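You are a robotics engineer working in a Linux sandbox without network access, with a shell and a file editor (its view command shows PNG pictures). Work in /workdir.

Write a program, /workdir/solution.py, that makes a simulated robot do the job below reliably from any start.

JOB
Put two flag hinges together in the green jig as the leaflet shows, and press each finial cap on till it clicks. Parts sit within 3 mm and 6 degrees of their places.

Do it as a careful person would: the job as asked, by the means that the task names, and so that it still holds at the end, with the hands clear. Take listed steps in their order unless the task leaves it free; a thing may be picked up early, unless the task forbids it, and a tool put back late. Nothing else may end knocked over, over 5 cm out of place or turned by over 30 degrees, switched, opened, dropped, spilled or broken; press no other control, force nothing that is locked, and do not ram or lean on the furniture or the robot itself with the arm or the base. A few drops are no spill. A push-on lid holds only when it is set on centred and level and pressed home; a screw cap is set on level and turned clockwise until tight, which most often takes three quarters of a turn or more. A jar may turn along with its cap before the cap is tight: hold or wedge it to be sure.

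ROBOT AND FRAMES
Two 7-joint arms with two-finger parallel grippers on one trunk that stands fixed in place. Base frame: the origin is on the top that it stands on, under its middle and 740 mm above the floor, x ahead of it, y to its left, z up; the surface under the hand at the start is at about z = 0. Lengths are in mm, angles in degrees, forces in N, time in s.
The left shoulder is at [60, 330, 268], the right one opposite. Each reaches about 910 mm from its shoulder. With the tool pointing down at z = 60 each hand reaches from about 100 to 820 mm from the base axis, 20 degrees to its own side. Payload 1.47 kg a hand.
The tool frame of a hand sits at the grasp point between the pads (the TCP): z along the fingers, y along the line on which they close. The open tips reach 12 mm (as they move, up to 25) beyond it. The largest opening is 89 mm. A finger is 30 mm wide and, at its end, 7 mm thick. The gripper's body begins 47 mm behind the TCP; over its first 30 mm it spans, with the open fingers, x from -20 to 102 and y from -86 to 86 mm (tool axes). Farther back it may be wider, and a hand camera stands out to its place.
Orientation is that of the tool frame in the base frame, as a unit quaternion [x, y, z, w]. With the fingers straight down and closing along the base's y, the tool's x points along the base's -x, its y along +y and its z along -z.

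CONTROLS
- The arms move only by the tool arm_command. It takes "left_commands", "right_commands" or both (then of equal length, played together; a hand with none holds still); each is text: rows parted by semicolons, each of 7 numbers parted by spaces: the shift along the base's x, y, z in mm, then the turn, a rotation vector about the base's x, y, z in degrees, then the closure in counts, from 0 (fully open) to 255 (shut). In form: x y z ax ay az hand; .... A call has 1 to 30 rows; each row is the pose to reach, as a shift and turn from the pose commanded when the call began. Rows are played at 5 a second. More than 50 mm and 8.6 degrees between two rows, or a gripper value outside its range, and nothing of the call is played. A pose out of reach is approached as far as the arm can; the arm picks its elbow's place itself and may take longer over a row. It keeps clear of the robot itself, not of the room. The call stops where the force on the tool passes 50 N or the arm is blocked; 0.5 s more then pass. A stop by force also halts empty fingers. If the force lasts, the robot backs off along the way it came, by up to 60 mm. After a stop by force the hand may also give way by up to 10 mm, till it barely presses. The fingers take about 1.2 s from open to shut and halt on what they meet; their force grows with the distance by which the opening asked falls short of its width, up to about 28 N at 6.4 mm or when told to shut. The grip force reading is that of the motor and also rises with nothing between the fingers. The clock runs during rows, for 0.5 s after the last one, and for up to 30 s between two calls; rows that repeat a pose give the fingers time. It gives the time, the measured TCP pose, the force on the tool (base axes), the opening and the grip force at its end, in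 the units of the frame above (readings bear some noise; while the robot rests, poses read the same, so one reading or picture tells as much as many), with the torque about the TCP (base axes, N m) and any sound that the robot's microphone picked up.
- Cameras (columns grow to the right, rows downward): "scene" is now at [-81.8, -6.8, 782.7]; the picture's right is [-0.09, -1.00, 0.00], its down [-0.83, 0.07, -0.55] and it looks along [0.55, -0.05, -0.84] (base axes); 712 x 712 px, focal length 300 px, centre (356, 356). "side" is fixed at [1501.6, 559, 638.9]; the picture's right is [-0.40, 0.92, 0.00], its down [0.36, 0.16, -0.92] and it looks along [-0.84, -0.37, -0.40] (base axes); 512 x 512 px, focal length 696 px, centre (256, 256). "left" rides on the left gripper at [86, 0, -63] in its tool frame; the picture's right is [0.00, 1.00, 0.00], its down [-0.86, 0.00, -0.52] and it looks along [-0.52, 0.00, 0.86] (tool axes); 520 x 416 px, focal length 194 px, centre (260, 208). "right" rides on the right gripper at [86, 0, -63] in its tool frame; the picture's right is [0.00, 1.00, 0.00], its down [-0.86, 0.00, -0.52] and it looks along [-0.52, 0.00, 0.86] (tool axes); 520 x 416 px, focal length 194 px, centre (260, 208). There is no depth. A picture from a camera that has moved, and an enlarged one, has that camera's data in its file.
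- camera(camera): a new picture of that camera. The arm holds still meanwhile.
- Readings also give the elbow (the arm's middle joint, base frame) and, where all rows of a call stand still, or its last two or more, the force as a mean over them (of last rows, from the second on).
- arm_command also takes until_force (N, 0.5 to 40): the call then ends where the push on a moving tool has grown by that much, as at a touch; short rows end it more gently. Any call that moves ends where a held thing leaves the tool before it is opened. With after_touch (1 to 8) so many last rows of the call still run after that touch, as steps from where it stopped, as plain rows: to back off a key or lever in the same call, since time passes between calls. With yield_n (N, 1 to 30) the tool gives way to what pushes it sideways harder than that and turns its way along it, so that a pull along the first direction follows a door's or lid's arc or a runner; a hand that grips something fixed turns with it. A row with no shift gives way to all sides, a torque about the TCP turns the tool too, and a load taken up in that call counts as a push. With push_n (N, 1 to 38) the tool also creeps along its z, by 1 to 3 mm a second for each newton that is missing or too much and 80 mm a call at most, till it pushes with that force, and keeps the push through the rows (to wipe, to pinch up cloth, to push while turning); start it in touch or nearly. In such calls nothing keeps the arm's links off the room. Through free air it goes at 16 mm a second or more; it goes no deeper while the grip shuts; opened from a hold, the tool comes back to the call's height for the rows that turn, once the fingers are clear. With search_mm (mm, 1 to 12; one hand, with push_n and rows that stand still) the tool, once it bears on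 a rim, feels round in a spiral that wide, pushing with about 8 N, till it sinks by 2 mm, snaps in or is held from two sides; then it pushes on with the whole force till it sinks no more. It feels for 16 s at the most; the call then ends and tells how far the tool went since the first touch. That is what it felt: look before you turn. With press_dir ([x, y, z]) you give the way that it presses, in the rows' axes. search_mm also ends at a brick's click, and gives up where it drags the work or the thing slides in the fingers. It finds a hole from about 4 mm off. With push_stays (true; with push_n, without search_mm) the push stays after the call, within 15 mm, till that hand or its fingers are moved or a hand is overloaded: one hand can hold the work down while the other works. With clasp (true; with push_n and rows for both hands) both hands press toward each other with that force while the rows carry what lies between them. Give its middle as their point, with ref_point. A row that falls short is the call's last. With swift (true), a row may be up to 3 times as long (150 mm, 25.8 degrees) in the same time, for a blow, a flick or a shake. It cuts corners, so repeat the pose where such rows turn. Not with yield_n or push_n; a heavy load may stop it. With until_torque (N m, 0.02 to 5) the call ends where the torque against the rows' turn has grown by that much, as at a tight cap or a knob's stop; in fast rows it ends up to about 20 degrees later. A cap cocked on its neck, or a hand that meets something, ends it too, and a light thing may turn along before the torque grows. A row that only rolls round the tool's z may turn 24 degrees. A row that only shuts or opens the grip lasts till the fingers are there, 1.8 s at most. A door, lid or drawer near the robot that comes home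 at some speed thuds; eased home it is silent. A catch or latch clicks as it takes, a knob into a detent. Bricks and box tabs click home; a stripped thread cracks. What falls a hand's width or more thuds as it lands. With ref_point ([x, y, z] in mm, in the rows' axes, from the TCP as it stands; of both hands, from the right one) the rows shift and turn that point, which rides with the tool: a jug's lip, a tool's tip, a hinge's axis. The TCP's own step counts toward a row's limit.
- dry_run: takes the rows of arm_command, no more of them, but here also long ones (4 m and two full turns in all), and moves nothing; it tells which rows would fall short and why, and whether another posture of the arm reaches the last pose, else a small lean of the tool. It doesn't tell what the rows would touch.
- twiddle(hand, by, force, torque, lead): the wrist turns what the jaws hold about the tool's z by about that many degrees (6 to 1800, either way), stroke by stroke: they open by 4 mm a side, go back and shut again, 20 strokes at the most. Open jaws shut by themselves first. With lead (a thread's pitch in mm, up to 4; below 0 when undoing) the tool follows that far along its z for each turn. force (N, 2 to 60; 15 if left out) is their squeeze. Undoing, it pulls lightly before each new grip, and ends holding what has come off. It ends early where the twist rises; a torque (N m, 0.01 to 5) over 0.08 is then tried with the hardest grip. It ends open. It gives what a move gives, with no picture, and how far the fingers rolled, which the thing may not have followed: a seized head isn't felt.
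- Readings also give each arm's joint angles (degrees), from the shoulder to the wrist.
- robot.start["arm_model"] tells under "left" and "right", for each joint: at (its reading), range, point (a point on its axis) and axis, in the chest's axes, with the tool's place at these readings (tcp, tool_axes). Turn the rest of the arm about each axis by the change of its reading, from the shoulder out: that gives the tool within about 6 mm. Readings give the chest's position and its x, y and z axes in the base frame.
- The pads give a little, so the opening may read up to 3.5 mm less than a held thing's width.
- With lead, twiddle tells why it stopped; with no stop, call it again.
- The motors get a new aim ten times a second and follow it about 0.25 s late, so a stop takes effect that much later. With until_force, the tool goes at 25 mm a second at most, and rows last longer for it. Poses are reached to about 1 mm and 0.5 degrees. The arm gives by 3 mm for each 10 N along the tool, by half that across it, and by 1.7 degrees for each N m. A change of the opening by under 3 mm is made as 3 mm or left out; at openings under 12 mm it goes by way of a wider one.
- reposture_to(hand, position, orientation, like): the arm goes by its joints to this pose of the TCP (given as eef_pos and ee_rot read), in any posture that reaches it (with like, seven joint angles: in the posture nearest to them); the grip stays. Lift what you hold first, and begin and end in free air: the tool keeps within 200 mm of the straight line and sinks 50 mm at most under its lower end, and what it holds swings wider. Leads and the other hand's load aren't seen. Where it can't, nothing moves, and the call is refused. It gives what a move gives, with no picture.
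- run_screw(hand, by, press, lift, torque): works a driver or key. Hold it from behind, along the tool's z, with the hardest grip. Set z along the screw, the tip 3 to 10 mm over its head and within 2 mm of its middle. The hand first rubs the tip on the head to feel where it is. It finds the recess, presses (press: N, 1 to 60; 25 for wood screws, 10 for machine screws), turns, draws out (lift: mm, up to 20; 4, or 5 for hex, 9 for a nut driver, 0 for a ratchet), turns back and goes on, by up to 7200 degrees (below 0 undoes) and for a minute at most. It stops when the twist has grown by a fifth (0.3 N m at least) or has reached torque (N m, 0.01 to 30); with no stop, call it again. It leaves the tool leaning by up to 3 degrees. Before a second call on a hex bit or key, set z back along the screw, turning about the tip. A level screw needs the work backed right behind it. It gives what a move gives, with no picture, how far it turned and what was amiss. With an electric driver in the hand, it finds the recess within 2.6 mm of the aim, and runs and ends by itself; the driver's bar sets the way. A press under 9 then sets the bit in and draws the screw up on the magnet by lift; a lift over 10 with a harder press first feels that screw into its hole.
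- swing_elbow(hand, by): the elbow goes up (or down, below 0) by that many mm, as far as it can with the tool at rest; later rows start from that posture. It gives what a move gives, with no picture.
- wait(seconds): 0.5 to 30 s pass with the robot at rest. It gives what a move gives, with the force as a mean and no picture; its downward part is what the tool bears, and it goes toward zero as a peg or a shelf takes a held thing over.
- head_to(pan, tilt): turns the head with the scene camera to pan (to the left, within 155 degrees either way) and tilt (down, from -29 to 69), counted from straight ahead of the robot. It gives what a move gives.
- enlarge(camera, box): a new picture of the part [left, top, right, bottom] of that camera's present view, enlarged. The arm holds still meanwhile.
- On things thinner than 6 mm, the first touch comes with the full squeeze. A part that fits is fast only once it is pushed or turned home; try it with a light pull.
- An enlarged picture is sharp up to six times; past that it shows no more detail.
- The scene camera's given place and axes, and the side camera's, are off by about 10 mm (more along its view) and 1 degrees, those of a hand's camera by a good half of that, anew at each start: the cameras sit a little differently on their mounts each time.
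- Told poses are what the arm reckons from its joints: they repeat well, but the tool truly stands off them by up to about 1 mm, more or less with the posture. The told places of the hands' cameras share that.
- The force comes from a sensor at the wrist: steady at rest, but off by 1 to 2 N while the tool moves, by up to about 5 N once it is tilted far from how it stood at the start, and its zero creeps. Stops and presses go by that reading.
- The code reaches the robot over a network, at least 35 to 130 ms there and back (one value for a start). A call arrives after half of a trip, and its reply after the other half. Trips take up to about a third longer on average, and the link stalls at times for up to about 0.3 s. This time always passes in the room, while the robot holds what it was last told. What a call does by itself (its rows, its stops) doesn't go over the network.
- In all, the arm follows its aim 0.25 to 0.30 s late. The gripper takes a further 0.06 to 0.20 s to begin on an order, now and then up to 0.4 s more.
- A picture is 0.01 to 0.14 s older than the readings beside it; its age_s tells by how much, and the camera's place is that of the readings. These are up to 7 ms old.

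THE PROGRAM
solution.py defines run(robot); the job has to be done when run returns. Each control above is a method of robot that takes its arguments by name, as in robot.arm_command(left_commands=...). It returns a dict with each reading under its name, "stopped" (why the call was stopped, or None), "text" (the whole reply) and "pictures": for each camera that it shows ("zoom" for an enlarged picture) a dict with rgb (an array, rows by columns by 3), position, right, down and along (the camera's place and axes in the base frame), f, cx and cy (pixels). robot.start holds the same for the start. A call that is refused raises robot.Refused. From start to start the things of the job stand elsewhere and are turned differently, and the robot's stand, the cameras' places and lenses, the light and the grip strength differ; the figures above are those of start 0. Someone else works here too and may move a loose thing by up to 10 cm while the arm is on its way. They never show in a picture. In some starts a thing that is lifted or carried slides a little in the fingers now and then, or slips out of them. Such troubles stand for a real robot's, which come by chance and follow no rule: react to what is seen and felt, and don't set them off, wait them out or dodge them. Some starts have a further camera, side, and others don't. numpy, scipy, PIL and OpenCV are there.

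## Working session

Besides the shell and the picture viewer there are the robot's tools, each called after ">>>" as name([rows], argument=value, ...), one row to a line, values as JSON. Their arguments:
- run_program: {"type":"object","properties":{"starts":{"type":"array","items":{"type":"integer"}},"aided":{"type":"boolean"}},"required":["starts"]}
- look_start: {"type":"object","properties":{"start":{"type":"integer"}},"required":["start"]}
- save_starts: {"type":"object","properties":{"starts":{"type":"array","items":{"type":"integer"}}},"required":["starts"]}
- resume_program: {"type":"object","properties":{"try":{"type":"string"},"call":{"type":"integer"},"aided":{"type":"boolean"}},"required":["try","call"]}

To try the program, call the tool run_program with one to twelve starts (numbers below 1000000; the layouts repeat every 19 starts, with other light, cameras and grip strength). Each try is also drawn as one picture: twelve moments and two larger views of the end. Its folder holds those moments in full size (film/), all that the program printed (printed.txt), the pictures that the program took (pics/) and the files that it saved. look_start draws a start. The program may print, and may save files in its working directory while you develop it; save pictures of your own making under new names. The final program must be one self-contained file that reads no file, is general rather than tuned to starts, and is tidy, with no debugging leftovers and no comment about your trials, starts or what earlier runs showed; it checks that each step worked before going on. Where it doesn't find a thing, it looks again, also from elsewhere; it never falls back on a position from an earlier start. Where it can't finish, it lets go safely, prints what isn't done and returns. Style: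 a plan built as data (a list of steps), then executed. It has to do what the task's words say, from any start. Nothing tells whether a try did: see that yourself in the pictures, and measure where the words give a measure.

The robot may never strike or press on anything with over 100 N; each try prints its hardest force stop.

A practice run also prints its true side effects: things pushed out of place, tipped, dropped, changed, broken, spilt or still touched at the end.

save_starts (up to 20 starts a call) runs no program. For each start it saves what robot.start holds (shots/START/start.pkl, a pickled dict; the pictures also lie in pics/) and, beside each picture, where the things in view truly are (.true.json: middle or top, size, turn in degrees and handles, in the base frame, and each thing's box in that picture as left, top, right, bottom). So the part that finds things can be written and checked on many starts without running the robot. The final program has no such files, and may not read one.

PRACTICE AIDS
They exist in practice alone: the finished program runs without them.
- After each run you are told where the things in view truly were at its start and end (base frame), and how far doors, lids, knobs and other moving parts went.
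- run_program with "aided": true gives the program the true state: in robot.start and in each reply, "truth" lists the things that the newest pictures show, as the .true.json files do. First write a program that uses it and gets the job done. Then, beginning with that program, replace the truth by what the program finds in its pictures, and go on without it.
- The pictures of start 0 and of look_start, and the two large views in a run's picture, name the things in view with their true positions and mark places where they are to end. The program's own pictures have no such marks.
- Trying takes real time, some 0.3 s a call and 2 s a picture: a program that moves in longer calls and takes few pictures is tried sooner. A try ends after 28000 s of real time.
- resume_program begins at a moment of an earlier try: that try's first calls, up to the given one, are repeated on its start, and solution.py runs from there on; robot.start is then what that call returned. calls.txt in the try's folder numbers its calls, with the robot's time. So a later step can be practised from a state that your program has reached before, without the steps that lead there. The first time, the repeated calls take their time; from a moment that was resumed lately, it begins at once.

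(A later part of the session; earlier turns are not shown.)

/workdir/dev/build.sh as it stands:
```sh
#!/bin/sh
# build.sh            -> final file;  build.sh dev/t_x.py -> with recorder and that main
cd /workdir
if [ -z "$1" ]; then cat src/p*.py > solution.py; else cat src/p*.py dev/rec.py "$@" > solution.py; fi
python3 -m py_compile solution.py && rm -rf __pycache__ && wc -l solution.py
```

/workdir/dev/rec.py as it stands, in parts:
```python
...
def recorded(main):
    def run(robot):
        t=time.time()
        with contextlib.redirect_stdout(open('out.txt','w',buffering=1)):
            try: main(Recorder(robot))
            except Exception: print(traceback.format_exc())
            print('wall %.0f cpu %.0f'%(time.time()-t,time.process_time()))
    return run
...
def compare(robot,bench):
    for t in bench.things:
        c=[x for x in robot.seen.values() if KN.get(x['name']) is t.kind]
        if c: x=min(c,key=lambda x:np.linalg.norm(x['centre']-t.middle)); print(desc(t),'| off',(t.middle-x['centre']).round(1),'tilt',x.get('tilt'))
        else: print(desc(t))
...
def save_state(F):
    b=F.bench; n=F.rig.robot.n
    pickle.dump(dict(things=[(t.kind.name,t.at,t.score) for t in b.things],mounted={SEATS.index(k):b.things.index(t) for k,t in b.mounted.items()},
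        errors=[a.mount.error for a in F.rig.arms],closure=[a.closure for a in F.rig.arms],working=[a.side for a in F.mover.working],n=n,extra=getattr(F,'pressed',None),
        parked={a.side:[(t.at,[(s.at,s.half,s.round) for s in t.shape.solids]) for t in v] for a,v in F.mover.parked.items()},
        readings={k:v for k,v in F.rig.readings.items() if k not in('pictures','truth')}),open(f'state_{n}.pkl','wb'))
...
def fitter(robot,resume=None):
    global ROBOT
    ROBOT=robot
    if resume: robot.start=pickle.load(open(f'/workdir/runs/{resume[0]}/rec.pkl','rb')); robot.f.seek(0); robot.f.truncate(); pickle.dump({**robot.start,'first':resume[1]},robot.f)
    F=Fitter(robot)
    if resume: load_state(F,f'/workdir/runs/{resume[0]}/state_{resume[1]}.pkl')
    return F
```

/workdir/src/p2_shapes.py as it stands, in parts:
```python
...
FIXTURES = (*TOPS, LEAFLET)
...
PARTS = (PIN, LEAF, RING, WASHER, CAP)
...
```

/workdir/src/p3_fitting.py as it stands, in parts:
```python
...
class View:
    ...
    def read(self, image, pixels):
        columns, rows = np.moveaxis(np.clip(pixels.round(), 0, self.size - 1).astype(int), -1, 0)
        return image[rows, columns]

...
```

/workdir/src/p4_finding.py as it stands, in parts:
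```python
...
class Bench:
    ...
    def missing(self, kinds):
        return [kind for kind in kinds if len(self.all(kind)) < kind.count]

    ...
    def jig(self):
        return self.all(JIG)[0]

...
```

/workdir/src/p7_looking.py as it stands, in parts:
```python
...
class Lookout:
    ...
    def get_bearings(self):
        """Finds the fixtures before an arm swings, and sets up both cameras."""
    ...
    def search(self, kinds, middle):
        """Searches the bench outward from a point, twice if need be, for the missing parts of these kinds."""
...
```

```bash
cd /workdir && cat src/p4_finding.py; cat dev/lib.py; cat /tmp/a.py; ls runs | tail -30
```

```text
# ---------------------------------------------------------------- finding things in pictures

PART_SEEN, FIXTURE_SEEN = 3.2, 0.25     # the scores from which things count as seen


def level_poses(places):
    """Poses on the table for rows of x, y and heading."""
    poses = np.tile(np.eye(4), (len(places), 1, 1))
    poses[:, :2, 3] = places[:, :2]
    poses[:, :3, :3] = Rotation.from_rotvec(places[:, 2:] * Z, degrees=True).as_matrix()
    return poses


def contrast(views, kind, places, inset):
    """How well a fixture's tint ends just where its face would end, for rows of x, y and heading."""
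    face = kind.shape.solids[0]
    rim = [((s, side, 1), side * Y) for side in (-1, 1) for s in (-0.8, -0.4, 0, 0.4, 0.8)]
    rim += [((side, s, 1), side * X) for side in (-1, 1) for s in (-0.6, 0, 0.6)]
    pairs = carry(face.at, [[face.half * point + way * inset * out for point, out in rim] for way in (-1, 1)])
    poses = level_poses(places)
    inner, outer = pairs[:, None] @ poses[:, :3, :3].transpose(0, 2, 1) + poses[:, None, :3, 3]
    steps = np.array([view.sample(view.tinted(kind.tint), inner) - view.sample(view.tinted(kind.tint), outer)
                      for view in views])
    count = np.isfinite(steps).sum(0)
    steps = np.nansum(np.clip(steps, -0.5, 1), 0) / np.maximum(count, 1)
    return steps.sum(1) / np.maximum((count > 0).sum(1), 0.7 * len(rim))


def drawings(views, places):
    """The share of the leaflet's nine panels that would show some green, for rows of x, y and heading."""
    panels = grid((-135, 0, 135), (-110, -25, 60), (1,))[:, None] + grid((-36, -12, 12, 36), (-18, 0, 18), (0,))
    poses = level_poses(places) @ LEAFLET.shape.solids[0].at
    points = panels @ poses[:, None, :3, :3].transpose(0, 1, 3, 2) + poses[:, None, None, :3, 3]
    green, seen = False, False
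    for view in views:
        tint = view.sample(view.tinted(GREEN) - np.nanmedian(view.tinted(GREEN)), points)
        light = view.sample(view.tinted(LIGHT) - np.nanmedian(view.tinted(LIGHT)), points)
        green = green | ((tint > 0.25).any(-1) & (light > 0.7).any(-1))
        seen = seen | np.isfinite(tint).all(-1)
    return green.sum(1) / np.maximum((seen | green).sum(1), 6)


def locate(views, kind, middle, reach):
    """The likeliest places of a fixture within reach of a point, the best first."""
    def scores(places, insets):
        outline = np.mean([contrast(views, kind, places, inset) for inset in insets], 0)
        return 0.6 * outline + 0.4 * drawings(views, places) if kind is LEAFLET else outline

    ticks = np.arange(-reach, reach + 1, 28)
    places = grid(ticks, ticks, np.arange(0, 360 if kind is LEAFLET else 180, 12))
    places = places[np.hypot(places[:, 0], places[:, 1]) <= reach] + [*middle[:2], 0]
    places = places[np.argsort(-contrast(views, kind, places, 22))[:2000]]
    places = places[np.argsort(-scores(places, (22,)))]
    found = []
    while len(places) and len(found) < 10:
        best = places[0]
        places = places[(np.abs(places - best) > [45, 45, 20]).any(1)]
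        for step, inset in ((8, 14), (4, 7), (1.5, 4)):
            near = best + grid(*[np.arange(-4, 5) * step] * 3) * [1, 1, 0.3]
            near_scores = contrast(views, kind, near, inset)
            best = near[near_scores > near_scores.max() - 0.01].mean(0)
        found.append(Thing(kind, level_poses(best[None])[0], scores(best[None], (6, 12, 20))[0]))
    return sorted(found, key=lambda thing: -thing.score)


@lru_cache(maxsize=None)
def attitudes(kind):
    """The ways in which a part may stand, lie or lean on a top, each at all headings, over the origin."""
    groups = []
    for at in (*kind.rests, *(turn(Y, lean) for lean in kind.leans)):
        at = pose(-Thing(kind, at).middle * [1, 1, 0] - carry(at, kind.shape.skin(4))[:, 2].min() * Z) @ at
        count = 1 if kind.round and at[2, 2] > 0.99 else int(1.25 * kind.shape.radius)
        groups.append([turn(Z, 360 * i / count) @ at for i in range(count)])
    return groups


def has_its_colour(view, part):
    """A washer is brass, a cap black, and the rest steel."""
    covered = view.silhouette([part])
    width = 2 * int(8 * view.scale(part.middle)) + 1
    around = cv2.dilate(covered, np.ones((width, width))) - covered
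    inside, outside = (np.log(view.rgb[(mask > 0) & view.free] + 8.0) for mask in (covered, around))
    if not len(inside) or not len(outside):
        return False
    brass = np.percentile(inside[:, 1] - inside[:, 2], 55) > 0.45
    light = np.percentile(inside.mean(1), 60 if part.kind is CAP else 92) - np.median(outside.mean(1))
    return brass == (part.kind is WASHER) and (light < 0.05 if part.kind is CAP else light > -0.1)


def fits_in(part, others):
    """Whether a part can be where it seems to be: on something, and not in it."""
    points = carry(part.at, part.shape.skin(4))
    room = clearance(points, others, 6)
    return room.min() < 5 and (room < -2).mean() < 0.15 + 0.2 * (part.kind is PIN)


class Strays:
    """The edges in a view that the known things do not account for."""

    def __init__(self, view, things):
        self.view = view
        self.scale = view.scale(view.on_level(view.size / 2, 15))
        lines = np.zeros(view.size[::-1], np.uint8)
        for thing in things:
            for pixel in view.outline(thing, view.screens(thing, things))[1].round().astype(int):
                cv2.circle(lines, tuple(pixel), int(0.5 * thing.shape.spacing * self.scale + 1), 1, -1)
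        self.known = lines | view.silhouette([thing for thing in things if thing.kind not in TOPS]) | ~view.free
        tones = cv2.GaussianBlur(view.tones, (0, 0), max(0.45 * self.scale, 0.6))
        dx, dy = (cv2.Scharr(tones, -1, *way, scale=self.scale / 32) for way in ((1, 0), (0, 1)))
        self.products = [product.mean(-1) for product in (dx * dx, dx * dy, dy * dy)]
        least = 10 * max(3.0, 2.2 * view.grain)
        edges = cv2.Canny(np.int16(10 * dx), np.int16(10 * dy), least, 1.4 * least, L2gradient=True)
        self.edges = (edges > 0) & (cv2.dilate(self.known, np.ones((2 * int(self.scale + 0.5) + 1,) * 2)) == 0)

    def crowds(self):
        """Points on the bench round which such edges run both ways, the clearest first."""
        weights = self.edges * self.scale / (self.products[0] + self.products[2] + 1e-6)
        xx, xy, yy = (cv2.GaussianBlur(weights * product, (0, 0), 8 * self.scale) for product in self.products)
        crowd = xx + yy - np.hypot(xx - yy, 2 * xy)
        peaks = (crowd > 0.018) & (crowd == cv2.dilate(crowd, np.ones((int(30 * self.scale),) * 2)))
        return self.view.on_level(np.argwhere(peaks)[np.argsort(-crowd[peaks]), ::-1], 15)

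    def length_round(self, point):
        """The length of such edges within 25 mm of a point."""
        pixels = np.argwhere(self.edges)[:, ::-1]
        return (np.linalg.norm(pixels - self.view.project(point), axis=1) < 25 * self.scale).sum() / self.scale

    def merit(self, part, others):
        """The length of the edges that a part would account for, less that of its edges that are lacking."""
        met, shown = self.view.support(part, others, self.known)
        covered = cv2.dilate(self.view.silhouette([part]), np.ones((5, 5))) > 0
        return 0.5 * met - 0.8 * (shown - met) + 0.8 * self.edges[covered].sum() / self.scale


def in_plain_view(views, thing, others, share=0.7):
    points = carry(thing.at, thing.shape.skin(4 * thing.shape.spacing))
    points = points[points[:, 2] >= np.median(points[:, 2])]
    return all(view.sees(points, view.screens(thing, others)).mean() > share for view in views)


def squared_up(part, slack):
    """A part's pose, set exactly into an attitude of rest if it is within some degrees of one."""
    at = part.at @ turn(X, 180) if part.kind.reversible and part.at[2, 2] < 0 else part.at
    if part.kind.round:
        at = frame(at[:3, 3], at[:3, 2], -Z + 1e-3 * X)
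    middle = part.middle
    for rest, flip in itertools.product(part.kind.rests, (1, -1)[:1 + part.kind.reversible]):
        up = at[:3, :3] @ (rest[2, :3] * [1, flip, flip])
        if angle_between(up, Z) < slack:
            return pose(middle) @ turn(np.cross(up, Z), angle_between(up, Z)) @ pose(-middle) @ at
    return at


class Bench:
    """What is known of the things on the table."""

    def __init__(self):
        self.things = []
        self.mounted = {}       # seat -> the part that sits there

    def all(self, *kinds):
        return [thing for thing in self.things if thing.kind in kinds]

    def loose(self, *kinds):
        return [part for part in self.all(*kinds) if part not in self.mounted.values()]

    def missing(self, kinds):
        return [kind for kind in kinds if len(self.all(kind)) < kind.count]

    @property
    def jig(self):
        return self.all(JIG)[0]

    @contextmanager
    def supposing(self, without=(), also=()):
        """For a while, the bench as it would be without some things and with some others."""
        things = self.things
        self.things = [thing for thing in things if thing not in without] + list(also)
        try:
            yield
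        finally:
            self.things = things

    def find_fixture(self, views, kind, middle, reach):
        """The fixture of this kind that the views bear out best, apart from those that are known; or None."""
        found = []
        for guess in locate(views, kind, middle, reach):
            fit(views, {guess: ON_TOP}, self.things, blurs=(6, 5, 4, 3, 2, 1.5, 1))
            foot = carry(guess.at, guess.shape.skin(20)) * [1, 1, 0] + Z
            guess.score = agreement(views, guess, self.things) * np.clip(guess.score / 0.5, 0, 1)
            if guess.score > FIXTURE_SEEN and (clearance(foot, self.all(*FIXTURES), 1) < 0).mean() < 0.03:
                found.append(guess)
        return max(found, key=lambda guess: guess.score, default=None)

    def identify(self, views, board):
        """Tells from its pegs and holes which board this is, and which way round."""
        guesses = [Thing(kind, board.at @ turn(Z, spin)) for kind in BOARDS for spin in (0, 180)]
        with self.supposing(without=[board]):
            for guess in guesses:
                fit(views, {guess: ON_TOP}, self.things, blurs=(6, 4, 3, 2, 1.5, 1))
                guess.score = agreement(views, guess, self.things)
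        best = max(guesses, key=lambda guess: guess.score)
        board.kind, board.at = best.kind, best.at

    def settle(self, part, way, reach):
        """Moves a part a little along a downward way, or back, to where it rests on what is beneath it."""
        depths = np.arange(-reach, reach, 0.25 if reach < 10 else 1)
        points = carry(part.at, part.shape.skin(4)) + depths[:, None, None] * way
        sunk = clearance(points, self.all(*TOPS), 1).min(1) < -1.5
        if sunk.any():
            part.at = pose(way * (depths[np.argmax(sunk)] + 1.6 / way[2])) @ part.at

    def guesses(self, strays, point, kind):
        """Poses round a point in which a part would roughly match the stray edges of one view."""
        view = strays.view
        edge_map = EdgeMap(view, point, 2.2 * kind.shape.radius + 20, strays.known)
        for group in attitudes(kind):
            parts = [Thing(kind, at) for at in group]
            place = view.on_level(view.project(point), parts[0].middle[2]) * [1, 1, 0]
            matches = [edge_map.slide(part.placed(pose(place) @ part.at), 0.9 * kind.shape.radius) for part in parts]
            peaks = [match for i, match in enumerate(matches)
                     if match.score >= max(0.2, matches[i - 1].score, matches[(i + 1) % len(matches)].score)]
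            for match in sorted(peaks, key=lambda peak: -peak.score)[:2]:
                self.settle(match, unit(match.middle - view.eye), 40)
                yield match

    def best_of(self, evidence, candidates):
        """Fits the candidates to the views; gives the one that accounts best for their stray edges, or None."""
        if not candidates:
            return None
        views = [strays.view for strays in evidence]
        near = [thing for thing in self.things if thing.clearance(candidates[0].middle[None])[0] < 200]
        coarse = [view.shrunk(view.scale(candidates[0].middle) / 1.2) for view in views]
        for part in candidates:
            fit(coarse, {part: RESTING}, near, blurs=(2.5, 1.6, 1))
        candidates = [part for part in candidates if any(has_its_colour(view, part) for view in coarse)]
        candidates = sorted(candidates, key=lambda part: -agreement(coarse, part, near))[:8]
        for part in candidates:
            fit(views, {part: FREE}, near, blurs=(3, 2, 1.5, 1, 0.8, 0.8))
            part.score = np.mean([strays.merit(part, near) for strays in evidence]) / part.shape.radius
        best = max((part for part in candidates if part.score > PART_SEEN and fits_in(part, near)),
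                   key=lambda part: part.score, default=None)
        return best and self.at_rest(best)

    def at_rest(self, part):
        """A part as it must lie: it leans only where something is in the way of its lying flat."""
        def lowest(thing):
            return carry(thing.at, thing.shape.skin(4))[:, 2].min()

        flat = part.placed(squared_up(part, 350 / part.shape.radius))
        flat.at = shift(z=lowest(part) - lowest(flat)) @ flat.at
        self.settle(flat, -Z, 7)
        if clearance(carry(flat.at, flat.shape.skin(4)), self.things, 1).min() < -1.5 or lowest(flat) > lowest(part) + 5:
            flat = part.placed(squared_up(part, 2))
            self.settle(flat, -Z, 5)
        return flat

    def check_fixtures(self, views):
        for leaflet in self.all(LEAFLET):
            fit(views, {leaflet: (2, 2, 1e-4, 1e-4, 1e-4, 0.1)}, self.things)
        for board in self.all(*BOARDS):
            if in_plain_view(views, board, (), 0.6):
                fit(views, {board: ON_TOP}, self.things)
                if agreement(views, board, self.things) < FIXTURE_SEEN:
                    self.things.remove(board)

    def check_nests(self, views):
        """Sees which holes and pegs hold a part; gives those parts."""
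        nested = []
        for top, kind in itertools.product(self.all(*TOPS), PARTS):
            for nest in NESTS.get((top.kind, kind), ()):
                part = Thing(kind, top.at @ pose(nest))
                known = [other for other in self.all(kind) if distance(other.at, part.at) < 6]
                if in_plain_view(views, part, self.all(*FIXTURES), 0.5) and not set(known) & {*self.mounted.values()}:
                    self.things = [thing for thing in self.things if thing not in known]
                    fit(views, {part: NESTED}, self.things)
                    there = agreement(views, part, self.things) > 0.5 and has_its_colour(views[0], part)
                    known = [part] * bool(there)
                    self.things += known
                nested += known
        return nested

    def check_part(self, views, part, afresh):
        """Measures a part again, if asked afresh with no regard to how it seemed to lie; forgets it if it is gone."""
        self.things.remove(part)
        evidence = [Strays(view, self.things) for view in views]
        guesses = self.guesses(evidence[0], part.middle, part.kind) if afresh else ()
        found = self.best_of(evidence, [part.placed(part.at), *guesses])
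        if found:
            part.at, part.score = found.at, found.score
            self.things.append(part)

    def discover(self, views):
        """Adds the parts that account for stray edges."""
        evidence = [Strays(view, self.things) for view in views]
        for first, point in [(i, point) for i, strays in enumerate(evidence) for point in strays.crowds()[:12]]:
            if min(strays.length_round(point) for strays in evidence) > 25:
                kinds = dict.fromkeys([LEAF, RING, CAP, *self.missing(PARTS)])
                guesses = [guess for kind in kinds for guess in self.guesses(evidence[first], point, kind)]
                part = self.best_of(evidence, guesses)
                if part and in_plain_view(views, part, self.things, 0.6):
                    self.things.append(part)
                    evidence = [Strays(view, self.things) for view in views]

    def update(self, views, doubted=None):
        """Brings what is known of one place up to date with views of it from different sides."""
        self.check_fixtures(views)
        nested = self.check_nests(views)
        for part in self.loose(*PARTS):
            if part not in nested and in_plain_view(views, part, self.things, 0.4 if part is doubted else 0.85):
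                self.check_part(views, part, part is doubted)
        self.discover(views)
import glob,json,pickle,sys,os,time
for _f in sorted(glob.glob('/workdir/src/p*.py')): exec(compile(open(_f).read(),_f,'exec'))
exec(open('/workdir/dev/rec.py').read())
np.set_printoptions(precision=2,suppress=True,linewidth=170)
def load(path,mount,parts=()):
    c=json.load(open(path+'.json')); c['rgb']=cv2.imread(path+'.png')[...,::-1]
    return View(c,mount,parts)
def draw(view,things,others=(),k=1,gamma=.8,label=None):
    im=cv2.resize(view.rgb[...,::-1],None,fx=k,fy=k,interpolation=cv2.INTER_CUBIC); im=(255*(im/255.)**gamma).astype(np.uint8)
    for t in things:
        P,px,n,w=view.outline(t,view.screens(t,[*things,*others]))
        if not len(px): continue
        m,tr=view.misfit(px,n,1.0)
        for p,a,b in zip(px,m,tr):
            q=((p+.5)*k-.5)
            cv2.circle(im,(int(q[0]*16),int(q[1]*16)),14,(0,255,0) if b>.5 and abs(a)<1 else (0,0,255),-1,cv2.LINE_AA,4)
    if label: cv2.putText(im,label,(4,14),0,.5,(0,255,255),1)
    return im
def sheet(ims,cols,out='/workdir/dev/v.png'):
    H=max(i.shape[0] for i in ims);W=max(i.shape[1] for i in ims)
    ims=[np.pad(i,((0,H-i.shape[0]),(0,W-i.shape[1]),(0,0))) for i in ims]
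    while len(ims)%cols: ims.append(ims[0]*0)
    cv2.imwrite(out,np.vstack([np.hstack(ims[i:i+cols]) for i in range(0,len(ims),cols)]))
def six(T): return np.r_[T[:3,3],Rotation.from_matrix(T[:3,:3]).as_rotvec(degrees=True)]
def fitdims(views,thing,build,dims,free,blur=1.0,others=()):
    "one Gauss-Newton step on the named dimensions"
    A=[];B=[];W=[]
    sh=build(**dims); sh2=[build(**{**dims,k:dims[k]+1e-4}) for k in free]
    for v in views:
        eye=carry(inverse(thing.at),v.eye)
        P,T,seen=sh.edges(eye); P=carry(thing.at,P);T=T@thing.at[:3,:3].T
        seen&=v.sees(P,others)
        if not seen.any(): continue
        px=v.project(P[seen]); n=unit(v.project(P[seen]+.1*T[seen])-px)[:,::-1]*[1,-1]
        m,tr=v.misfit(px,n,blur)
        A.append(np.stack([((v.project(carry(thing.at,s.edges(eye)[0][seen]))-px)*n).sum(1)/1e-4 for s in sh2],1));B.append(m);W.append(tr)
    A,B,W=map(np.concatenate,(A,B,W))
    d=np.linalg.solve((A.T*W)@A+np.eye(len(free))*1.,(A.T*W)@B)
    for k,x in zip(free,d): dims[k]+=x
    thing.shape=build(**dims)
    return np.sqrt((W*B*B).sum()/W.sum())
def show(d): print({k:round(float(v),2) for k,v in d.items()})
def truth_of(s):
    out={}
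    for f in glob.glob(f'/workdir/shots/{s%19}/pics/*.true.json')+glob.glob(f'/workdir/shots/{s%19+19}/pics/*.true.json'):
        j=json.load(open(f))
        for t in (j if isinstance(j,list) else j['things']): out[(t['name'],*np.round(np.array(t['centre'])/3))]=t
    return list(out.values())
def records(d):
    f=open(d+'/rec.pkl','rb'); start=pickle.load(f); R=[]
    while True:
        try: R.append(pickle.load(f))
        except EOFError: return start,R
def unslim(r): return {**r,'pictures':{k:{**p,'rgb':cv2.imdecode(p['rgb'],1)} for k,p in r.get('pictures',{}).items()}}
class Fake:
    class Refused(Exception): pass
    def __init__(s,start): s.start=start
def views_of(d,want=None):
    "rig and {call number: View (with .arm,.tool,.gap,.truth,.joints)}"
    start,R=records(d); rig=Rig(Fake(start)); V={}; n=start.get('first',0)
    for name,kw,r in R:
        if isinstance(r,str): continue
        n+=1
        if name in('camera','enlarge'):
            if want is not None and n not in want: continue
            arm={a.side:a for a in rig.arms}.get(kw['camera'])
            v=View(list(unslim(r)['pictures'].values())[0],arm.mount if arm else Mount(),rig.bodies() if arm else ())
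            v.arm=arm; v.truth=r.get('truth'); v.n=n; v.whole=name=='camera'
            if arm: v.tool=arm.at; v.gap=arm.gap; v.joints=arm.joints
            V[n]=v
        else: rig.readings.update(r)
    return rig,V
def rundir(s): return sorted(glob.glob(f'/workdir/runs/*_start{s}'))[-1]
def calib(V,rig):
    out=[]
    for arm in rig.arms:
        vs=[v for v in V.values() if v.arm is arm and not v.whole][:4]
        for v in vs: v.robot_parts=[]; v.told=arm.camera
        F=[obstacle(FINGER,finger_frames(v.gap)[i%2]) for i,v in enumerate(vs)]
        out.append(fit_mount(vs,F)); arm.F=F
        for v in vs: del V[v.n]
    return np.array(out)
def true_things(V):
    T={}
    for v in V.values():
        for t in v.truth or (): T[(t['name'],*np.round(np.array(t['centre'])/4))]=t
    return list(T.values())
def survey_data(s):
    "calibrated tiles and a bench with the fixtures (cached)"
    rig,V=views_of(glob.glob(f'/workdir/runs/00[89]_start{s}')[0]); TT=true_things(V); f=f'/tmp/sv{s}.pkl'
    FX=(JIG,LEAFLET,PIN_BOARD,LEAF_BOARD); b=Bench()
    W=[v for v in V.values() if v.arm and v.whole]; T=[V[v.n+1] for v in W]
    if not os.path.exists(f):
        calib(V,rig)
        J=b.find_fixture(W,JIG,np.array([250,0]),600); b.things.append(J)
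        fit(T,{J:ON_TOP_NEARLY},mounts={a.mount:SWIVEL for a in rig.arms},blurs=(6,5,4,3,3,2,2,1.5,1.5,1,1))
        for k,nm in zip(FX[1:],('hinge pair','pin board','leaf board')):
            t=[t for t in TT if nm in t['name']][-1]; B=Thing(k,level_poses(np.array([[*t['centre'][:2],t['yaw']]]))[0]); fit(W+T,{B:ON_TOP},b.things); b.things.append(B)
        fit(T,{t:ON_TOP for t in b.tops},mounts={a.mount:SWIVEL for a in rig.arms})
        pickle.dump(([a.mount.error for a in rig.arms],[t.at for t in b.things]),open(f,'wb'))
    E,A=pickle.load(open(f,'rb'))
    for a,e in zip(rig.arms,E): a.mount.error=e
    for v in T: v.__dict__.pop('free',None)
    b.things=[Thing(k,a) for k,a in zip(FX,A)]
    return b,T,[t for t in TT if KN.get(t['name']) in PARTS]
exec(open('/workdir/dev/lib.py').read())
for s in (0,5):
    d=f'/workdir/runs/011_start{s}'; st,R=records(d); F=Fitter(Fake(st))
    for n,kw,r in R:
        if n=='reposture_to' and not isinstance(r,str): F.rig.readings.update(r)
    for a in F.rig.arms:
        q=F.mover.upright(a,np.sign(a.chain.shoulder[1])*100,0); at=a.chain.forward(q[None])[0][0]
        F.rig.readings.update({a.side+'_joint angles':q,a.side+'_eef_pos':at[:3,3],a.side+'_ee_rot':Rotation.from_matrix(at[:3,:3]).as_quat()}); F.mover.parked[a]=a.body()
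    F.bench.things=[Thing(ALLK[k],a,sc) for k,a,sc in pickle.load(open(d+'/state.pkl','rb'))[0] if not 3<sc<5]
    for p in F.bench.all(*PARTS):
        with F.bench.supposing([p]):
            if p.score: p.at=F.bench.at_rest(p).at
    for seat in SEATS:
        while seat not in F.bench.mounted:
            t=F.next_transfer(seat); log_transfer(t); t.part.at=t.end; t.part.at=squared_up(t.part,1)
            if t.goal.depth: F.bench.mounted[seat]=t.part
007_start29
007_start30
007_start31
007_start32
007_start33
007_start34
007_start35
007_start36
007_start37
008_start4
009_start38
009_start41
009_start43
009_start46
009_start48
009_start49
009_start50
009_start51
009_start53
009_start55
010_start1
010_start13
010_start22
010_start25
010_start31
010_start36
010_start55
010_start7
011_start0
011_start5
```

```bash
cd /workdir && cat > dev/t_survey.py <<'E'
def main(robot):
    F=fitter(robot); b=F.bench
    F.lookout.get_bearings(); print('bearings',robot.n,F.rig.readings['time_s'],time.process_time())
    F.lookout.search(PARTS,b.jig.middle); print('search',robot.n,F.rig.readings['time_s'],time.process_time(),[k.name for k in b.missing(PARTS+FIXTURES)])
    compare(robot,b); save_state(F)
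run=recorded(main)
E
dev/build.sh dev/t_survey.py
```

```text
2085 solution.py
```

>>> run_program(starts=[0,1,2,3,4,5,6,7,8,9], aided=true)

```text
start 0: the program ran to its end; ended at 216 s after 64 calls; force stops 0; side effects: none; picture: runs/012_start0/film.png
truly, at the start (base frame, mm): headed hinge pin middle [283.0, 168.0, 60.0], turned -165.0 degrees; flag leaf middle [656.0, 60.0, 27.0], turned -14.0 degrees; flag leaf middle [769.0, -13.0, 32.0], turned -130.0 degrees; red thrust ring middle [512.0, -117.0, 11.0], turned 130.0 degrees; brass washer middle [185.0, 143.0, 28.0], turned -165.0 degrees; headed hinge pin middle [235.0, 156.0, 60.0], turned -165.0 degrees; flag leaf middle [682.0, -26.0, 32.0], turned 124.0 degrees; flag leaf middle [524.0, -72.0, 20.0], turned 121.0 degrees; red thrust ring middle [387.0, -71.0, 4.0], turned 33.0 degrees; brass washer middle [138.0, 130.0, 28.0], turned -165.0 degrees; black finial cap middle [257.0, -93.0, 9.0], turned -39.0 degrees; black finial cap middle [377.0, 122.0, 9.0], turned 154.0 degrees; flag hinge pair leaflet middle [587.0, -265.0, 133.0], turned -169.0 degrees; wooden pin board middle [222.0, 116.0, 17.0], turned -165.0 degrees
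truly, at the end (base frame, mm): headed hinge pin middle [283.0, 168.0, 60.0], turned -165.0 degrees; flag leaf middle [656.0, 60.0, 27.0], turned -14.0 degrees; flag leaf middle [769.0, -13.0, 32.0], turned -130.0 degrees; red thrust ring middle [512.0, -117.0, 11.0], turned 130.0 degrees; brass washer middle [185.0, 143.0, 28.0], turned -165.0 degrees; headed hinge pin middle [235.0, 156.0, 60.0], turned -165.0 degrees; flag leaf middle [682.0, -26.0, 32.0], turned 124.0 degrees; flag leaf middle [524.0, -72.0, 20.0], turned 121.0 degrees; red thrust ring middle [387.0, -71.0, 4.0], turned 33.0 degrees; brass washer middle [138.0, 130.0, 28.0], turned -165.0 degrees; black finial cap middle [257.0, -93.0, 9.0], turned -39.0 degrees; black finial cap middle [377.0, 122.0, 9.0], turned 154.0 degrees; wooden pin board middle [222.0, 116.0, 17.0], turned -165.0 degrees

start 1: the program ran to its end; ended at 268 s after 86 calls; force stops 0; side effects: none; picture: runs/012_start1/film.png
truly, at the start (base frame, mm): headed hinge pin middle [612.0, 298.0, 60.0], turned 6.0 degrees; flag leaf middle [167.0, 87.0, 29.0], turned -43.0 degrees; flag leaf middle [251.0, -76.0, 26.0], turned -69.0 degrees; red thrust ring middle [632.0, 519.0, 4.0], turned -152.0 degrees; brass washer middle [713.0, 309.0, 28.0], turned 6.0 degrees; headed hinge pin middle [662.0, 303.0, 60.0], turned 6.0 degrees; flag leaf middle [190.0, -128.0, 20.0], turned 162.0 degrees; flag leaf middle [125.0, -70.0, 20.0], turned 176.0 degrees; red thrust ring middle [457.0, 306.0, 4.0], turned -4.0 degrees; brass washer middle [761.0, 314.0, 28.0], turned 6.0 degrees; black finial cap middle [690.0, 346.0, 25.0], turned 159.0 degrees; black finial cap middle [585.0, 192.0, 9.0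], turned 97.0 degrees; flag hinge pair leaflet middle [349.0, 420.0, 133.0], turned 46.0 degrees; wooden leaf board middle [233.0, 30.0, 13.0], turned 29.0 degrees
truly, at the end (base frame, mm): headed hinge pin middle [612.0, 298.0, 60.0], turned 6.0 degrees; flag leaf middle [167.0, 87.0, 29.0], turned -43.0 degrees; flag leaf middle [251.0, -76.0, 26.0], turned -69.0 degrees; red thrust ring middle [632.0, 519.0, 4.0], turned -152.0 degrees; brass washer middle [713.0, 309.0, 28.0], turned 6.0 degrees; headed hinge pin middle [662.0, 303.0, 60.0], turned 6.0 degrees; flag leaf middle [190.0, -128.0, 20.0], turned 162.0 degrees; flag leaf middle [125.0, -70.0, 20.0], turned 176.0 degrees; red thrust ring middle [457.0, 306.0, 4.0], turned -4.0 degrees; brass washer middle [761.0, 314.0, 28.0], turned 6.0 degrees; black finial cap middle [690.0, 346.0, 25.0], turned 159.0 degrees; black finial cap middle [585.0, 192.0, 9.0], turned 97.0 degrees; wooden leaf board middle [233.0, 30.0, 13.0], turned 29.0 degrees

start 2: the program ran to its end; ended at 155 s after 75 calls; force stops 0; side effects: none; picture: runs/012_start2/film.png
truly, at the start (base frame, mm): headed hinge pin middle [227.0, 65.0, 60.0], turned -117.0 degrees; flag leaf middle [218.0, 719.0, 20.0], turned -141.0 degrees; flag leaf middle [380.0, 582.0, 20.0], turned 36.0 degrees; red thrust ring middle [395.0, 388.0, 4.0], turned -49.0 degrees; brass washer middle [181.0, -26.0, 28.0], turned -117.0 degrees; headed hinge pin middle [204.0, 20.0, 60.0], turned -117.0 degrees; flag leaf middle [146.0, 266.0, 20.0], turned -128.0 degrees; flag leaf middle [214.0, 342.0, 20.0], turned -90.0 degrees; red thrust ring middle [333.0, 375.0, 4.0], turned -73.0 degrees; brass washer middle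 [159.0, -69.0, 28.0], turned -117.0 degrees; black finial cap middle [178.0, 211.0, 9.0], turned 37.0 degrees; black finial cap middle [167.0, 146.0, 9.0], turned 159.0 degrees; flag hinge pair leaflet middle [552.0, 230.0, 133.0], turned -90.0 degrees; wooden leaf board middle [275.0, 580.0, 13.0], turned -90.0 degrees; wooden pin board middle [225.0, -15.0, 17.0], turned -117.0 degrees
truly, at the end (base frame, mm): headed hinge pin middle [227.0, 65.0, 60.0], turned -117.0 degrees; flag leaf middle [218.0, 719.0, 20.0], turned -141.0 degrees; flag leaf middle [380.0, 582.0, 20.0], turned 36.0 degrees; red thrust ring middle [395.0, 388.0, 4.0], turned -49.0 degrees; brass washer middle [181.0, -26.0, 28.0], turned -117.0 degrees; headed hinge pin middle [204.0, 20.0, 60.0], turned -117.0 degrees; flag leaf middle [146.0, 266.0, 20.0], turned -128.0 degrees; flag leaf middle [214.0, 342.0, 20.0], turned -90.0 degrees; red thrust ring middle [333.0, 375.0, 4.0], turned -73.0 degrees; brass washer middle [159.0, -69.0, 28.0], turned -117.0 degrees; black finial cap middle [178.0, 211.0, 9.0], turned 37.0 degrees; black finial cap middle [167.0, 146.0, 9.0], turned 159.0 degrees; wooden leaf board middle [275.0, 580.0, 13.0], turned -90.0 degrees

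start 3: the program ran to its end; ended at 277 s after 97 calls; force stops 0; side effects: none; picture: runs/012_start3/film.png
truly, at the start (base frame, mm): headed hinge pin middle [177.0, 170.0, 60.0], turned -140.0 degrees; flag leaf middle [651.0, 549.0, 20.0], turned 124.0 degrees; flag leaf middle [566.0, 410.0, 20.0], turned 47.0 degrees; red thrust ring middle [8.0, 152.0, 4.0], turned -172.0 degrees; brass washer middle [99.0, 104.0, 28.0], turned -140.0 degrees; headed hinge pin middle [139.0, 138.0, 60.0], turned -140.0 degrees; flag leaf middle [355.0, 415.0, 20.0], turned 151.0 degrees; flag leaf middle [374.0, 224.0, 20.0], turned 173.0 degrees; red thrust ring middle [91.0, -61.0, 4.0], turned -157.0 degrees; brass washer middle [63.0, 73.0, 28.0], turned -140.0 degrees; black finial cap middle [219.0, 180.0, 16.0], turned -119.0 degrees; black finial cap middle [239.0, 303.0, 9.0], turned -108.0 degrees; flag hinge pair leaflet middle [595.0, 170.0, 133.0], turned -142.0 degrees; wooden pin board middle [145.0, 97.0, 17.0], turned -140.0 degrees; wooden leaf board middle [534.0, 499.0, 13.0], turned -135.0 degrees
truly, at the end (base frame, mm): headed hinge pin middle [177.0, 170.0, 60.0], turned -140.0 degrees; flag leaf middle [651.0, 549.0, 20.0], turned 124.0 degrees; flag leaf middle [566.0, 410.0, 20.0], turned 47.0 degrees; red thrust ring middle [8.0, 152.0, 4.0], turned -172.0 degrees; brass washer middle [99.0, 104.0, 28.0], turned -140.0 degrees; headed hinge pin middle [139.0, 138.0, 60.0], turned -140.0 degrees; flag leaf middle [355.0, 415.0, 20.0], turned 151.0 degrees; flag leaf middle [374.0, 224.0, 20.0], turned 173.0 degrees; red thrust ring middle [91.0, -61.0, 4.0], turned -157.0 degrees; brass washer middle [63.0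, 73.0, 28.0], turned -140.0 degrees; black finial cap middle [219.0, 180.0, 16.0], turned -119.0 degrees; black finial cap middle [239.0, 303.0, 9.0], turned -108.0 degrees; wooden leaf board middle [534.0, 499.0, 13.0], turned -135.0 degrees

start 4: the program ran to its end; ended at 241 s after 91 calls; force stops 0; side effects: none; picture: runs/012_start4/film.png
truly, at the start (base frame, mm): headed hinge pin middle [259.0, -505.0, 60.0], turned -87.0 degrees; flag leaf middle [97.0, -10.0, 32.0], turned 36.0 degrees; flag leaf middle [227.0, 31.0, 20.0], turned -89.0 degrees; red thrust ring middle [374.0, -207.0, 4.0], turned 171.0 degrees; brass washer middle [264.0, -607.0, 28.0], turned -87.0 degrees; headed hinge pin middle [261.0, -555.0, 60.0], turned -87.0 degrees; flag leaf middle [342.0, -155.0, 20.0], turned -167.0 degrees; flag leaf middle [255.0, -78.0, 12.0], turned 180.0 degrees; red thrust ring middle [339.0, -353.0, 4.0], turned -154.0 degrees; brass washer middle [267.0, -654.0, 28.0], turned -87.0 degrees; black finial cap middle [168.0, -664.0, 9.0], turned -11.0 degrees; black finial cap middle [265.0, -353.0, 26.0], turned 78.0 degrees; wooden pin board middle [298.0, -575.0, 17.0], turned -87.0 degrees
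truly, at the end (base frame, mm): headed hinge pin middle [259.0, -505.0, 60.0], turned -87.0 degrees; flag leaf middle [97.0, -10.0, 32.0], turned 36.0 degrees; flag leaf middle [227.0, 31.0, 20.0], turned -89.0 degrees; red thrust ring middle [374.0, -207.0, 4.0], turned 171.0 degrees; brass washer middle [264.0, -607.0, 28.0], turned -87.0 degrees; headed hinge pin middle [261.0, -555.0, 60.0], turned -87.0 degrees; flag leaf middle [342.0, -155.0, 20.0], turned -167.0 degrees; flag leaf middle [255.0, -78.0, 12.0], turned 180.0 degrees; red thrust ring middle [339.0, -353.0, 4.0], turned -154.0 degrees; brass washer middle [267.0, -654.0, 28.0], turned -87.0 degrees; black finial cap middle [168.0, -664.0, 9.0], turned -11.0 degrees; black finial cap middle [265.0, -353.0, 26.0], turned 78.0 degrees; wooden leaf board middle [161.0, -54.0, 13.0], turned -75.0 degrees; flag hinge pair leaflet middle [556.0, -396.0, 133.0], turned -75.0 degrees

start 5: the program ran to its end; ended at 246 s after 118 calls; force stops 0; side effects: none; picture: runs/012_start5/film.png
truly, at the start (base frame, mm): headed hinge pin middle [472.0, -490.0, 60.0], turned -52.0 degrees; flag leaf middle [-55.0, -105.0, 20.0], turned -73.0 degrees; flag leaf middle [334.0, -175.0, 6.0], turned -20.0 degrees; red thrust ring middle [269.0, -322.0, 4.0], turned 17.0 degrees; brass washer middle [535.0, -571.0, 28.0], turned -52.0 degrees; headed hinge pin middle [503.0, -530.0, 60.0], turned -52.0 degrees; flag leaf middle [100.0, 5.0, 27.0], turned -105.0 degrees; flag leaf middle [62.0, -134.0, 32.0], turned -9.0 degrees; red thrust ring middle [427.0, -574.0, 4.0], turned 39.0 degrees; brass washer middle [565.0, -608.0, 28.0], turned -52.0 degrees; black finial cap middle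 [489.0, -299.0, 9.0], turned -7.0 degrees; black finial cap middle [484.0, -426.0, 9.0], turned 102.0 degrees; flag hinge pair leaflet middle [459.0, -63.0, 133.0], turned -48.0 degrees; wooden pin board middle [544.0, -525.0, 17.0], turned -52.0 degrees
truly, at the end (base frame, mm): headed hinge pin middle [472.0, -490.0, 60.0], turned -52.0 degrees; flag leaf middle [-55.0, -105.0, 20.0], turned -73.0 degrees; flag leaf middle [334.0, -175.0, 6.0], turned -20.0 degrees; red thrust ring middle [269.0, -322.0, 4.0], turned 17.0 degrees; brass washer middle [535.0, -571.0, 28.0], turned -52.0 degrees; headed hinge pin middle [503.0, -530.0, 60.0], turned -52.0 degrees; flag leaf middle [100.0, 5.0, 27.0], turned -105.0 degrees; flag leaf middle [62.0, -134.0, 32.0], turned -9.0 degrees; red thrust ring middle [427.0, -574.0, 4.0], turned 39.0 degrees; brass washer middle [565.0, -608.0, 28.0], turned -52.0 degrees; black finial cap middle [489.0, -299.0, 9.0], turned -7.0 degrees; black finial cap middle [484.0, -426.0, 9.0], turned 102.0 degrees; wooden leaf board middle [103.0, -132.0, 13.0], turned -46.0 degrees; flag hinge pair leaflet middle [459.0, -63.0, 133.0], turned -48.0 degrees

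start 6: the program ran to its end; ended at 381 s after 133 calls; force stops 0; side effects: none; picture: runs/012_start6/film.png
truly, at the start (base frame, mm): headed hinge pin middle [512.0, -413.0, 60.0], turned -36.0 degrees; flag leaf middle [98.0, -123.0, 32.0], turned 68.0 degrees; flag leaf middle [111.0, -10.0, 27.0], turned -96.0 degrees; red thrust ring middle [383.0, -321.0, 21.0], turned -117.0 degrees; brass washer middle [594.0, -473.0, 28.0], turned -36.0 degrees; headed hinge pin middle [552.0, -442.0, 60.0], turned -36.0 degrees; flag leaf middle [198.0, 75.0, 20.0], turned -15.0 degrees; flag leaf middle [156.0, -262.0, 6.0], turned 6.0 degrees; red thrust ring middle [404.0, -420.0, 4.0], turned 51.0 degrees; brass washer middle [633.0, -501.0, 28.0], turned -36.0 degrees; black finial cap middle [381.0, -183.0, 9.0], turned 78.0 degrees; black finial cap middle [440.0, -349.0, 9.0], turned -66.0 degrees; flag hinge pair leaflet middle [600.0, -92.0, 133.0], turned -36.0 degrees; wooden pin board middle [591.0, -427.0, 17.0], turned -36.0 degrees
truly, at the end (base frame, mm): headed hinge pin middle [512.0, -413.0, 60.0], turned -36.0 degrees; flag leaf middle [98.0, -123.0, 32.0], turned 68.0 degrees; flag leaf middle [111.0, -10.0, 27.0], turned -96.0 degrees; red thrust ring middle [383.0, -321.0, 21.0], turned -117.0 degrees; brass washer middle [594.0, -473.0, 28.0], turned -36.0 degrees; headed hinge pin middle [552.0, -442.0, 60.0], turned -36.0 degrees; flag leaf middle [198.0, 75.0, 20.0], turned -15.0 degrees; flag leaf middle [156.0, -262.0, 6.0], turned 6.0 degrees; red thrust ring middle [404.0, -420.0, 4.0], turned 51.0 degrees; brass washer middle [633.0, -501.0, 28.0], turned -36.0 degrees; black finial cap middle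 [381.0, -183.0, 9.0], turned 78.0 degrees; black finial cap middle [440.0, -349.0, 9.0], turned -66.0 degrees; wooden pin board middle [591.0, -427.0, 17.0], turned -36.0 degrees; flag hinge pair leaflet middle [600.0, -92.0, 133.0], turned -36.0 degrees

start 7: the program ran to its end; ended at 240 s after 94 calls; force stops 0; side effects: none; picture: runs/012_start7/film.png
truly, at the start (base frame, mm): headed hinge pin middle [445.0, -516.0, 60.0], turned -72.0 degrees; flag leaf middle [92.0, -190.0, 20.0], turned 139.0 degrees; flag leaf middle [16.0, -146.0, 20.0], turned 177.0 degrees; red thrust ring middle [686.0, -543.0, 4.0], turned 114.0 degrees; brass washer middle [476.0, -613.0, 28.0], turned -72.0 degrees; headed hinge pin middle [460.0, -563.0, 60.0], turned -72.0 degrees; flag leaf middle [285.0, -157.0, 20.0], turned -132.0 degrees; flag leaf middle [187.0, -234.0, 20.0], turned 179.0 degrees; red thrust ring middle [378.0, -350.0, 21.0], turned -89.0 degrees; brass washer middle [491.0, -659.0, 28.0], turned -72.0 degrees; black finial cap middle [503.0, -441.0, 9.0], turned 80.0 degrees; black finial cap middle [397.0, -449.0, 9.0], turned -91.0 degrees; flag hinge pair leaflet middle [560.0, -245.0, 133.0], turned -42.0 degrees; wooden pin board middle [500.0, -574.0, 17.0], turned -72.0 degrees
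truly, at the end (base frame, mm): headed hinge pin middle [445.0, -516.0, 60.0], turned -72.0 degrees; flag leaf middle [92.0, -190.0, 20.0], turned 139.0 degrees; flag leaf middle [16.0, -146.0, 20.0], turned 177.0 degrees; red thrust ring middle [686.0, -543.0, 4.0], turned 114.0 degrees; brass washer middle [476.0, -613.0, 28.0], turned -72.0 degrees; headed hinge pin middle [460.0, -563.0, 60.0], turned -72.0 degrees; flag leaf middle [285.0, -157.0, 20.0], turned -132.0 degrees; flag leaf middle [187.0, -234.0, 20.0], turned 179.0 degrees; red thrust ring middle [378.0, -350.0, 21.0], turned -89.0 degrees; brass washer middle [491.0, -659.0, 28.0], turned -72.0 degrees; black finial cap middle [503.0, -441.0, 9.0], turned 80.0 degrees; black finial cap middle [397.0, -449.0, 9.0], turned -91.0 degrees; flag hinge pair leaflet middle [560.0, -245.0, 133.0], turned -42.0 degrees; wooden pin board middle [500.0, -574.0, 17.0], turned -72.0 degrees

start 8: the program ran to its end; ended at 169 s after 72 calls; force stops 0; side effects: none; picture: runs/012_start8/film.png
truly, at the start (base frame, mm): headed hinge pin middle [269.0, 48.0, 60.0], turned 179.0 degrees; flag leaf middle [565.0, 102.0, 20.0], turned 73.0 degrees; flag leaf middle [658.0, 135.0, 6.0], turned -133.0 degrees; red thrust ring middle [549.0, -101.0, 4.0], turned -173.0 degrees; brass washer middle [167.0, 50.0, 28.0], turned 179.0 degrees; headed hinge pin middle [219.0, 49.0, 60.0], turned 179.0 degrees; flag leaf middle [828.0, -90.0, 20.0], turned -52.0 degrees; flag leaf middle [616.0, -62.0, 20.0], turned 173.0 degrees; red thrust ring middle [183.0, 138.0, 4.0], turned -2.0 degrees; brass washer middle [119.0, 51.0, 28.0], turned 179.0 degrees; black finial cap middle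 [335.0, -89.0, 9.0], turned -2.0 degrees; black finial cap middle [171.0, -28.0, 25.0], turned -158.0 degrees; flag hinge pair leaflet middle [623.0, -249.0, 133.0], turned -178.0 degrees; wooden pin board middle [196.0, 14.0, 17.0], turned 179.0 degrees
truly, at the end (base frame, mm): headed hinge pin middle [269.0, 48.0, 60.0], turned 179.0 degrees; flag leaf middle [565.0, 102.0, 20.0], turned 73.0 degrees; flag leaf middle [658.0, 135.0, 6.0], turned -133.0 degrees; red thrust ring middle [549.0, -101.0, 4.0], turned -173.0 degrees; brass washer middle [167.0, 50.0, 28.0], turned 179.0 degrees; headed hinge pin middle [219.0, 49.0, 60.0], turned 179.0 degrees; flag leaf middle [828.0, -90.0, 20.0], turned -52.0 degrees; flag leaf middle [616.0, -62.0, 20.0], turned 173.0 degrees; red thrust ring middle [183.0, 138.0, 4.0], turned -2.0 degrees; brass washer middle [119.0, 51.0, 28.0], turned 179.0 degrees; black finial cap middle [335.0, -89.0, 9.0], turned -2.0 degrees; black finial cap middle [171.0, -28.0, 25.0], turned -158.0 degrees; wooden leaf board middle [805.0, 106.0, 13.0], turned -152.0 degrees

start 9: the program ran to its end; ended at 105 s after 55 calls; force stops 0; side effects: none; picture: runs/012_start9/film.png
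truly, at the start (base frame, mm): headed hinge pin middle [167.0, 165.0, 60.0], turned -134.0 degrees; flag leaf middle [323.0, 457.0, 20.0], turned 68.0 degrees; flag leaf middle [536.0, 558.0, 32.0], turned -54.0 degrees; red thrust ring middle [114.0, 52.0, 20.0], turned -129.0 degrees; brass washer middle [96.0, 92.0, 28.0], turned -134.0 degrees; headed hinge pin middle [132.0, 129.0, 60.0], turned -134.0 degrees; flag leaf middle [565.0, 620.0, 32.0], turned 66.0 degrees; flag leaf middle [478.0, 700.0, 20.0], turned -22.0 degrees; red thrust ring middle [210.0, -21.0, 4.0], turned -107.0 degrees; brass washer middle [63.0, 57.0, 28.0], turned -134.0 degrees; black finial cap middle [141.0, 235.0, 9.0], turned -133.0 degrees; black finial cap middle [320.0, 206.0, 9.0], turned -100.0 degrees; flag hinge pair leaflet middle [491.0, 79.0, 133.0], turned -132.0 degrees; wooden leaf board middle [483.0, 568.0, 13.0], turned -120.0 degrees; wooden pin board middle [142.0, 89.0, 17.0], turned -134.0 degrees
truly, at the end (base frame, mm): headed hinge pin middle [167.0, 165.0, 60.0], turned -134.0 degrees; flag leaf middle [323.0, 457.0, 20.0], turned 68.0 degrees; flag leaf middle [536.0, 558.0, 32.0], turned -54.0 degrees; red thrust ring middle [114.0, 52.0, 20.0], turned -129.0 degrees; brass washer middle [96.0, 92.0, 28.0], turned -134.0 degrees; headed hinge pin middle [132.0, 129.0, 60.0], turned -134.0 degrees; flag leaf middle [565.0, 620.0, 32.0], turned 66.0 degrees; flag leaf middle [478.0, 700.0, 20.0], turned -22.0 degrees; red thrust ring middle [210.0, -21.0, 4.0], turned -107.0 degrees; brass washer middle [63.0, 57.0, 28.0], turned -134.0 degrees; black finial cap middle [141.0, 235.0, 9.0], turned -133.0 degrees; black finial cap middle [320.0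, 206.0, 9.0], turned -100.0 degrees; wooden leaf board middle [483.0, 568.0, 13.0], turned -120.0 degrees
```

```bash
cd /workdir && cat > dev/sv.py <<'E'
import sys,re,glob
for d in sorted(glob.glob(f'/workdir/runs/{sys.argv[1]}_start*'),key=lambda d:int(d.split('start')[1])):
    L=open(d+'/out.txt').read().split('\n'); out=[]; n=0
    for l in L:
        m=re.search(r'tilt (\d+) s([\d.]+) \| off \[(.*)\] tilt (.*)',l)
        if m:
            off=[float(x) for x in m[3].split()]; n+=1
            fix=l.startswith(('leaflet','pin board','leaf board'))
            tl=float(m[1]); tt=0 if m[4]=='None' else float(m[4]); dt=min(abs(tl-tt),abs(180-tl-tt)) if not l.startswith('cap') else abs(tl-tt)
            if max(map(abs,off))>(6 if fix else 2.2) or dt>4 or 0<float(m[2])<5 and not fix: out.append(l)
        elif not l.startswith(('jig','bearings')) and l: out.append(l)
    print(d.split('/')[-1],n,' || '.join(out))
E
python3 dev/sv.py 012
```

```text
012_start0 15 search 64 186.1 171.7621213 [] || leaf [766.4 -14.4  39.8] tilt 11 s8.2 | off [-2.6 -1.4  7.8] tilt 0 || wall 709 cpu 172
012_start1 15 search 86 268.0 182.216085674 [] || wall 751 cpu 182
012_start2 15 REFUSED reposture_to it found no way there; nothing moved || search 74 152.1 86.163993001 [] || wall 477 cpu 86
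012_start3 15 search 97 277.0 182.621315543 [] || cap [215.8 182.2  17.1] tilt 66 s4.8 | off [-3.2  2.2  1.1] tilt 46 || wall 743 cpu 183
012_start4 15 search 91 241.3 162.988944162 [] || cap [ 266.3 -352.    25.8] tilt 90 s4.4 | off [ 1.3  1.  -0.2] tilt 91 || wall 737 cpu 163
012_start5 15 search 118 245.5 108.754444633 [] || leaf [105.4   5.3  26.6] tilt 13 s3.4 | off [ 5.4  0.3 -0.4] tilt 14 || wall 631 cpu 109
012_start6 15 search 133 381.0 208.426563294 [] || wall 904 cpu 208
012_start7 16 search 94 239.6 150.036570705 [] || cap [ 309.5 -140.8   16.3] tilt 22 s4.8 | off [-87.5 308.2   7.3] tilt 91 || cap [ 514.  -434.3   16.6] tilt 37 s3.9 | off [11.   6.7  7.6] tilt 92 || leaf [ 285.7 -155.8   22.7] tilt 5 s3.4 | off [0.7 1.2 2.7] tilt 0 || wall 707 cpu 150
012_start8 15 search 72 168.9 99.810943043 [] || wall 518 cpu 100
012_start9 15 search 55 104.9 44.598357234 [] || leaf [539.  556.1  39.7] tilt 16 s5.3 | off [ 3.  -1.9  7.7] tilt 0 || cap [140.7 235.1   8.7] tilt 90 s4.3 | off [-0.3  0.1 -0.3] tilt 91 || wall 293 cpu 45
```

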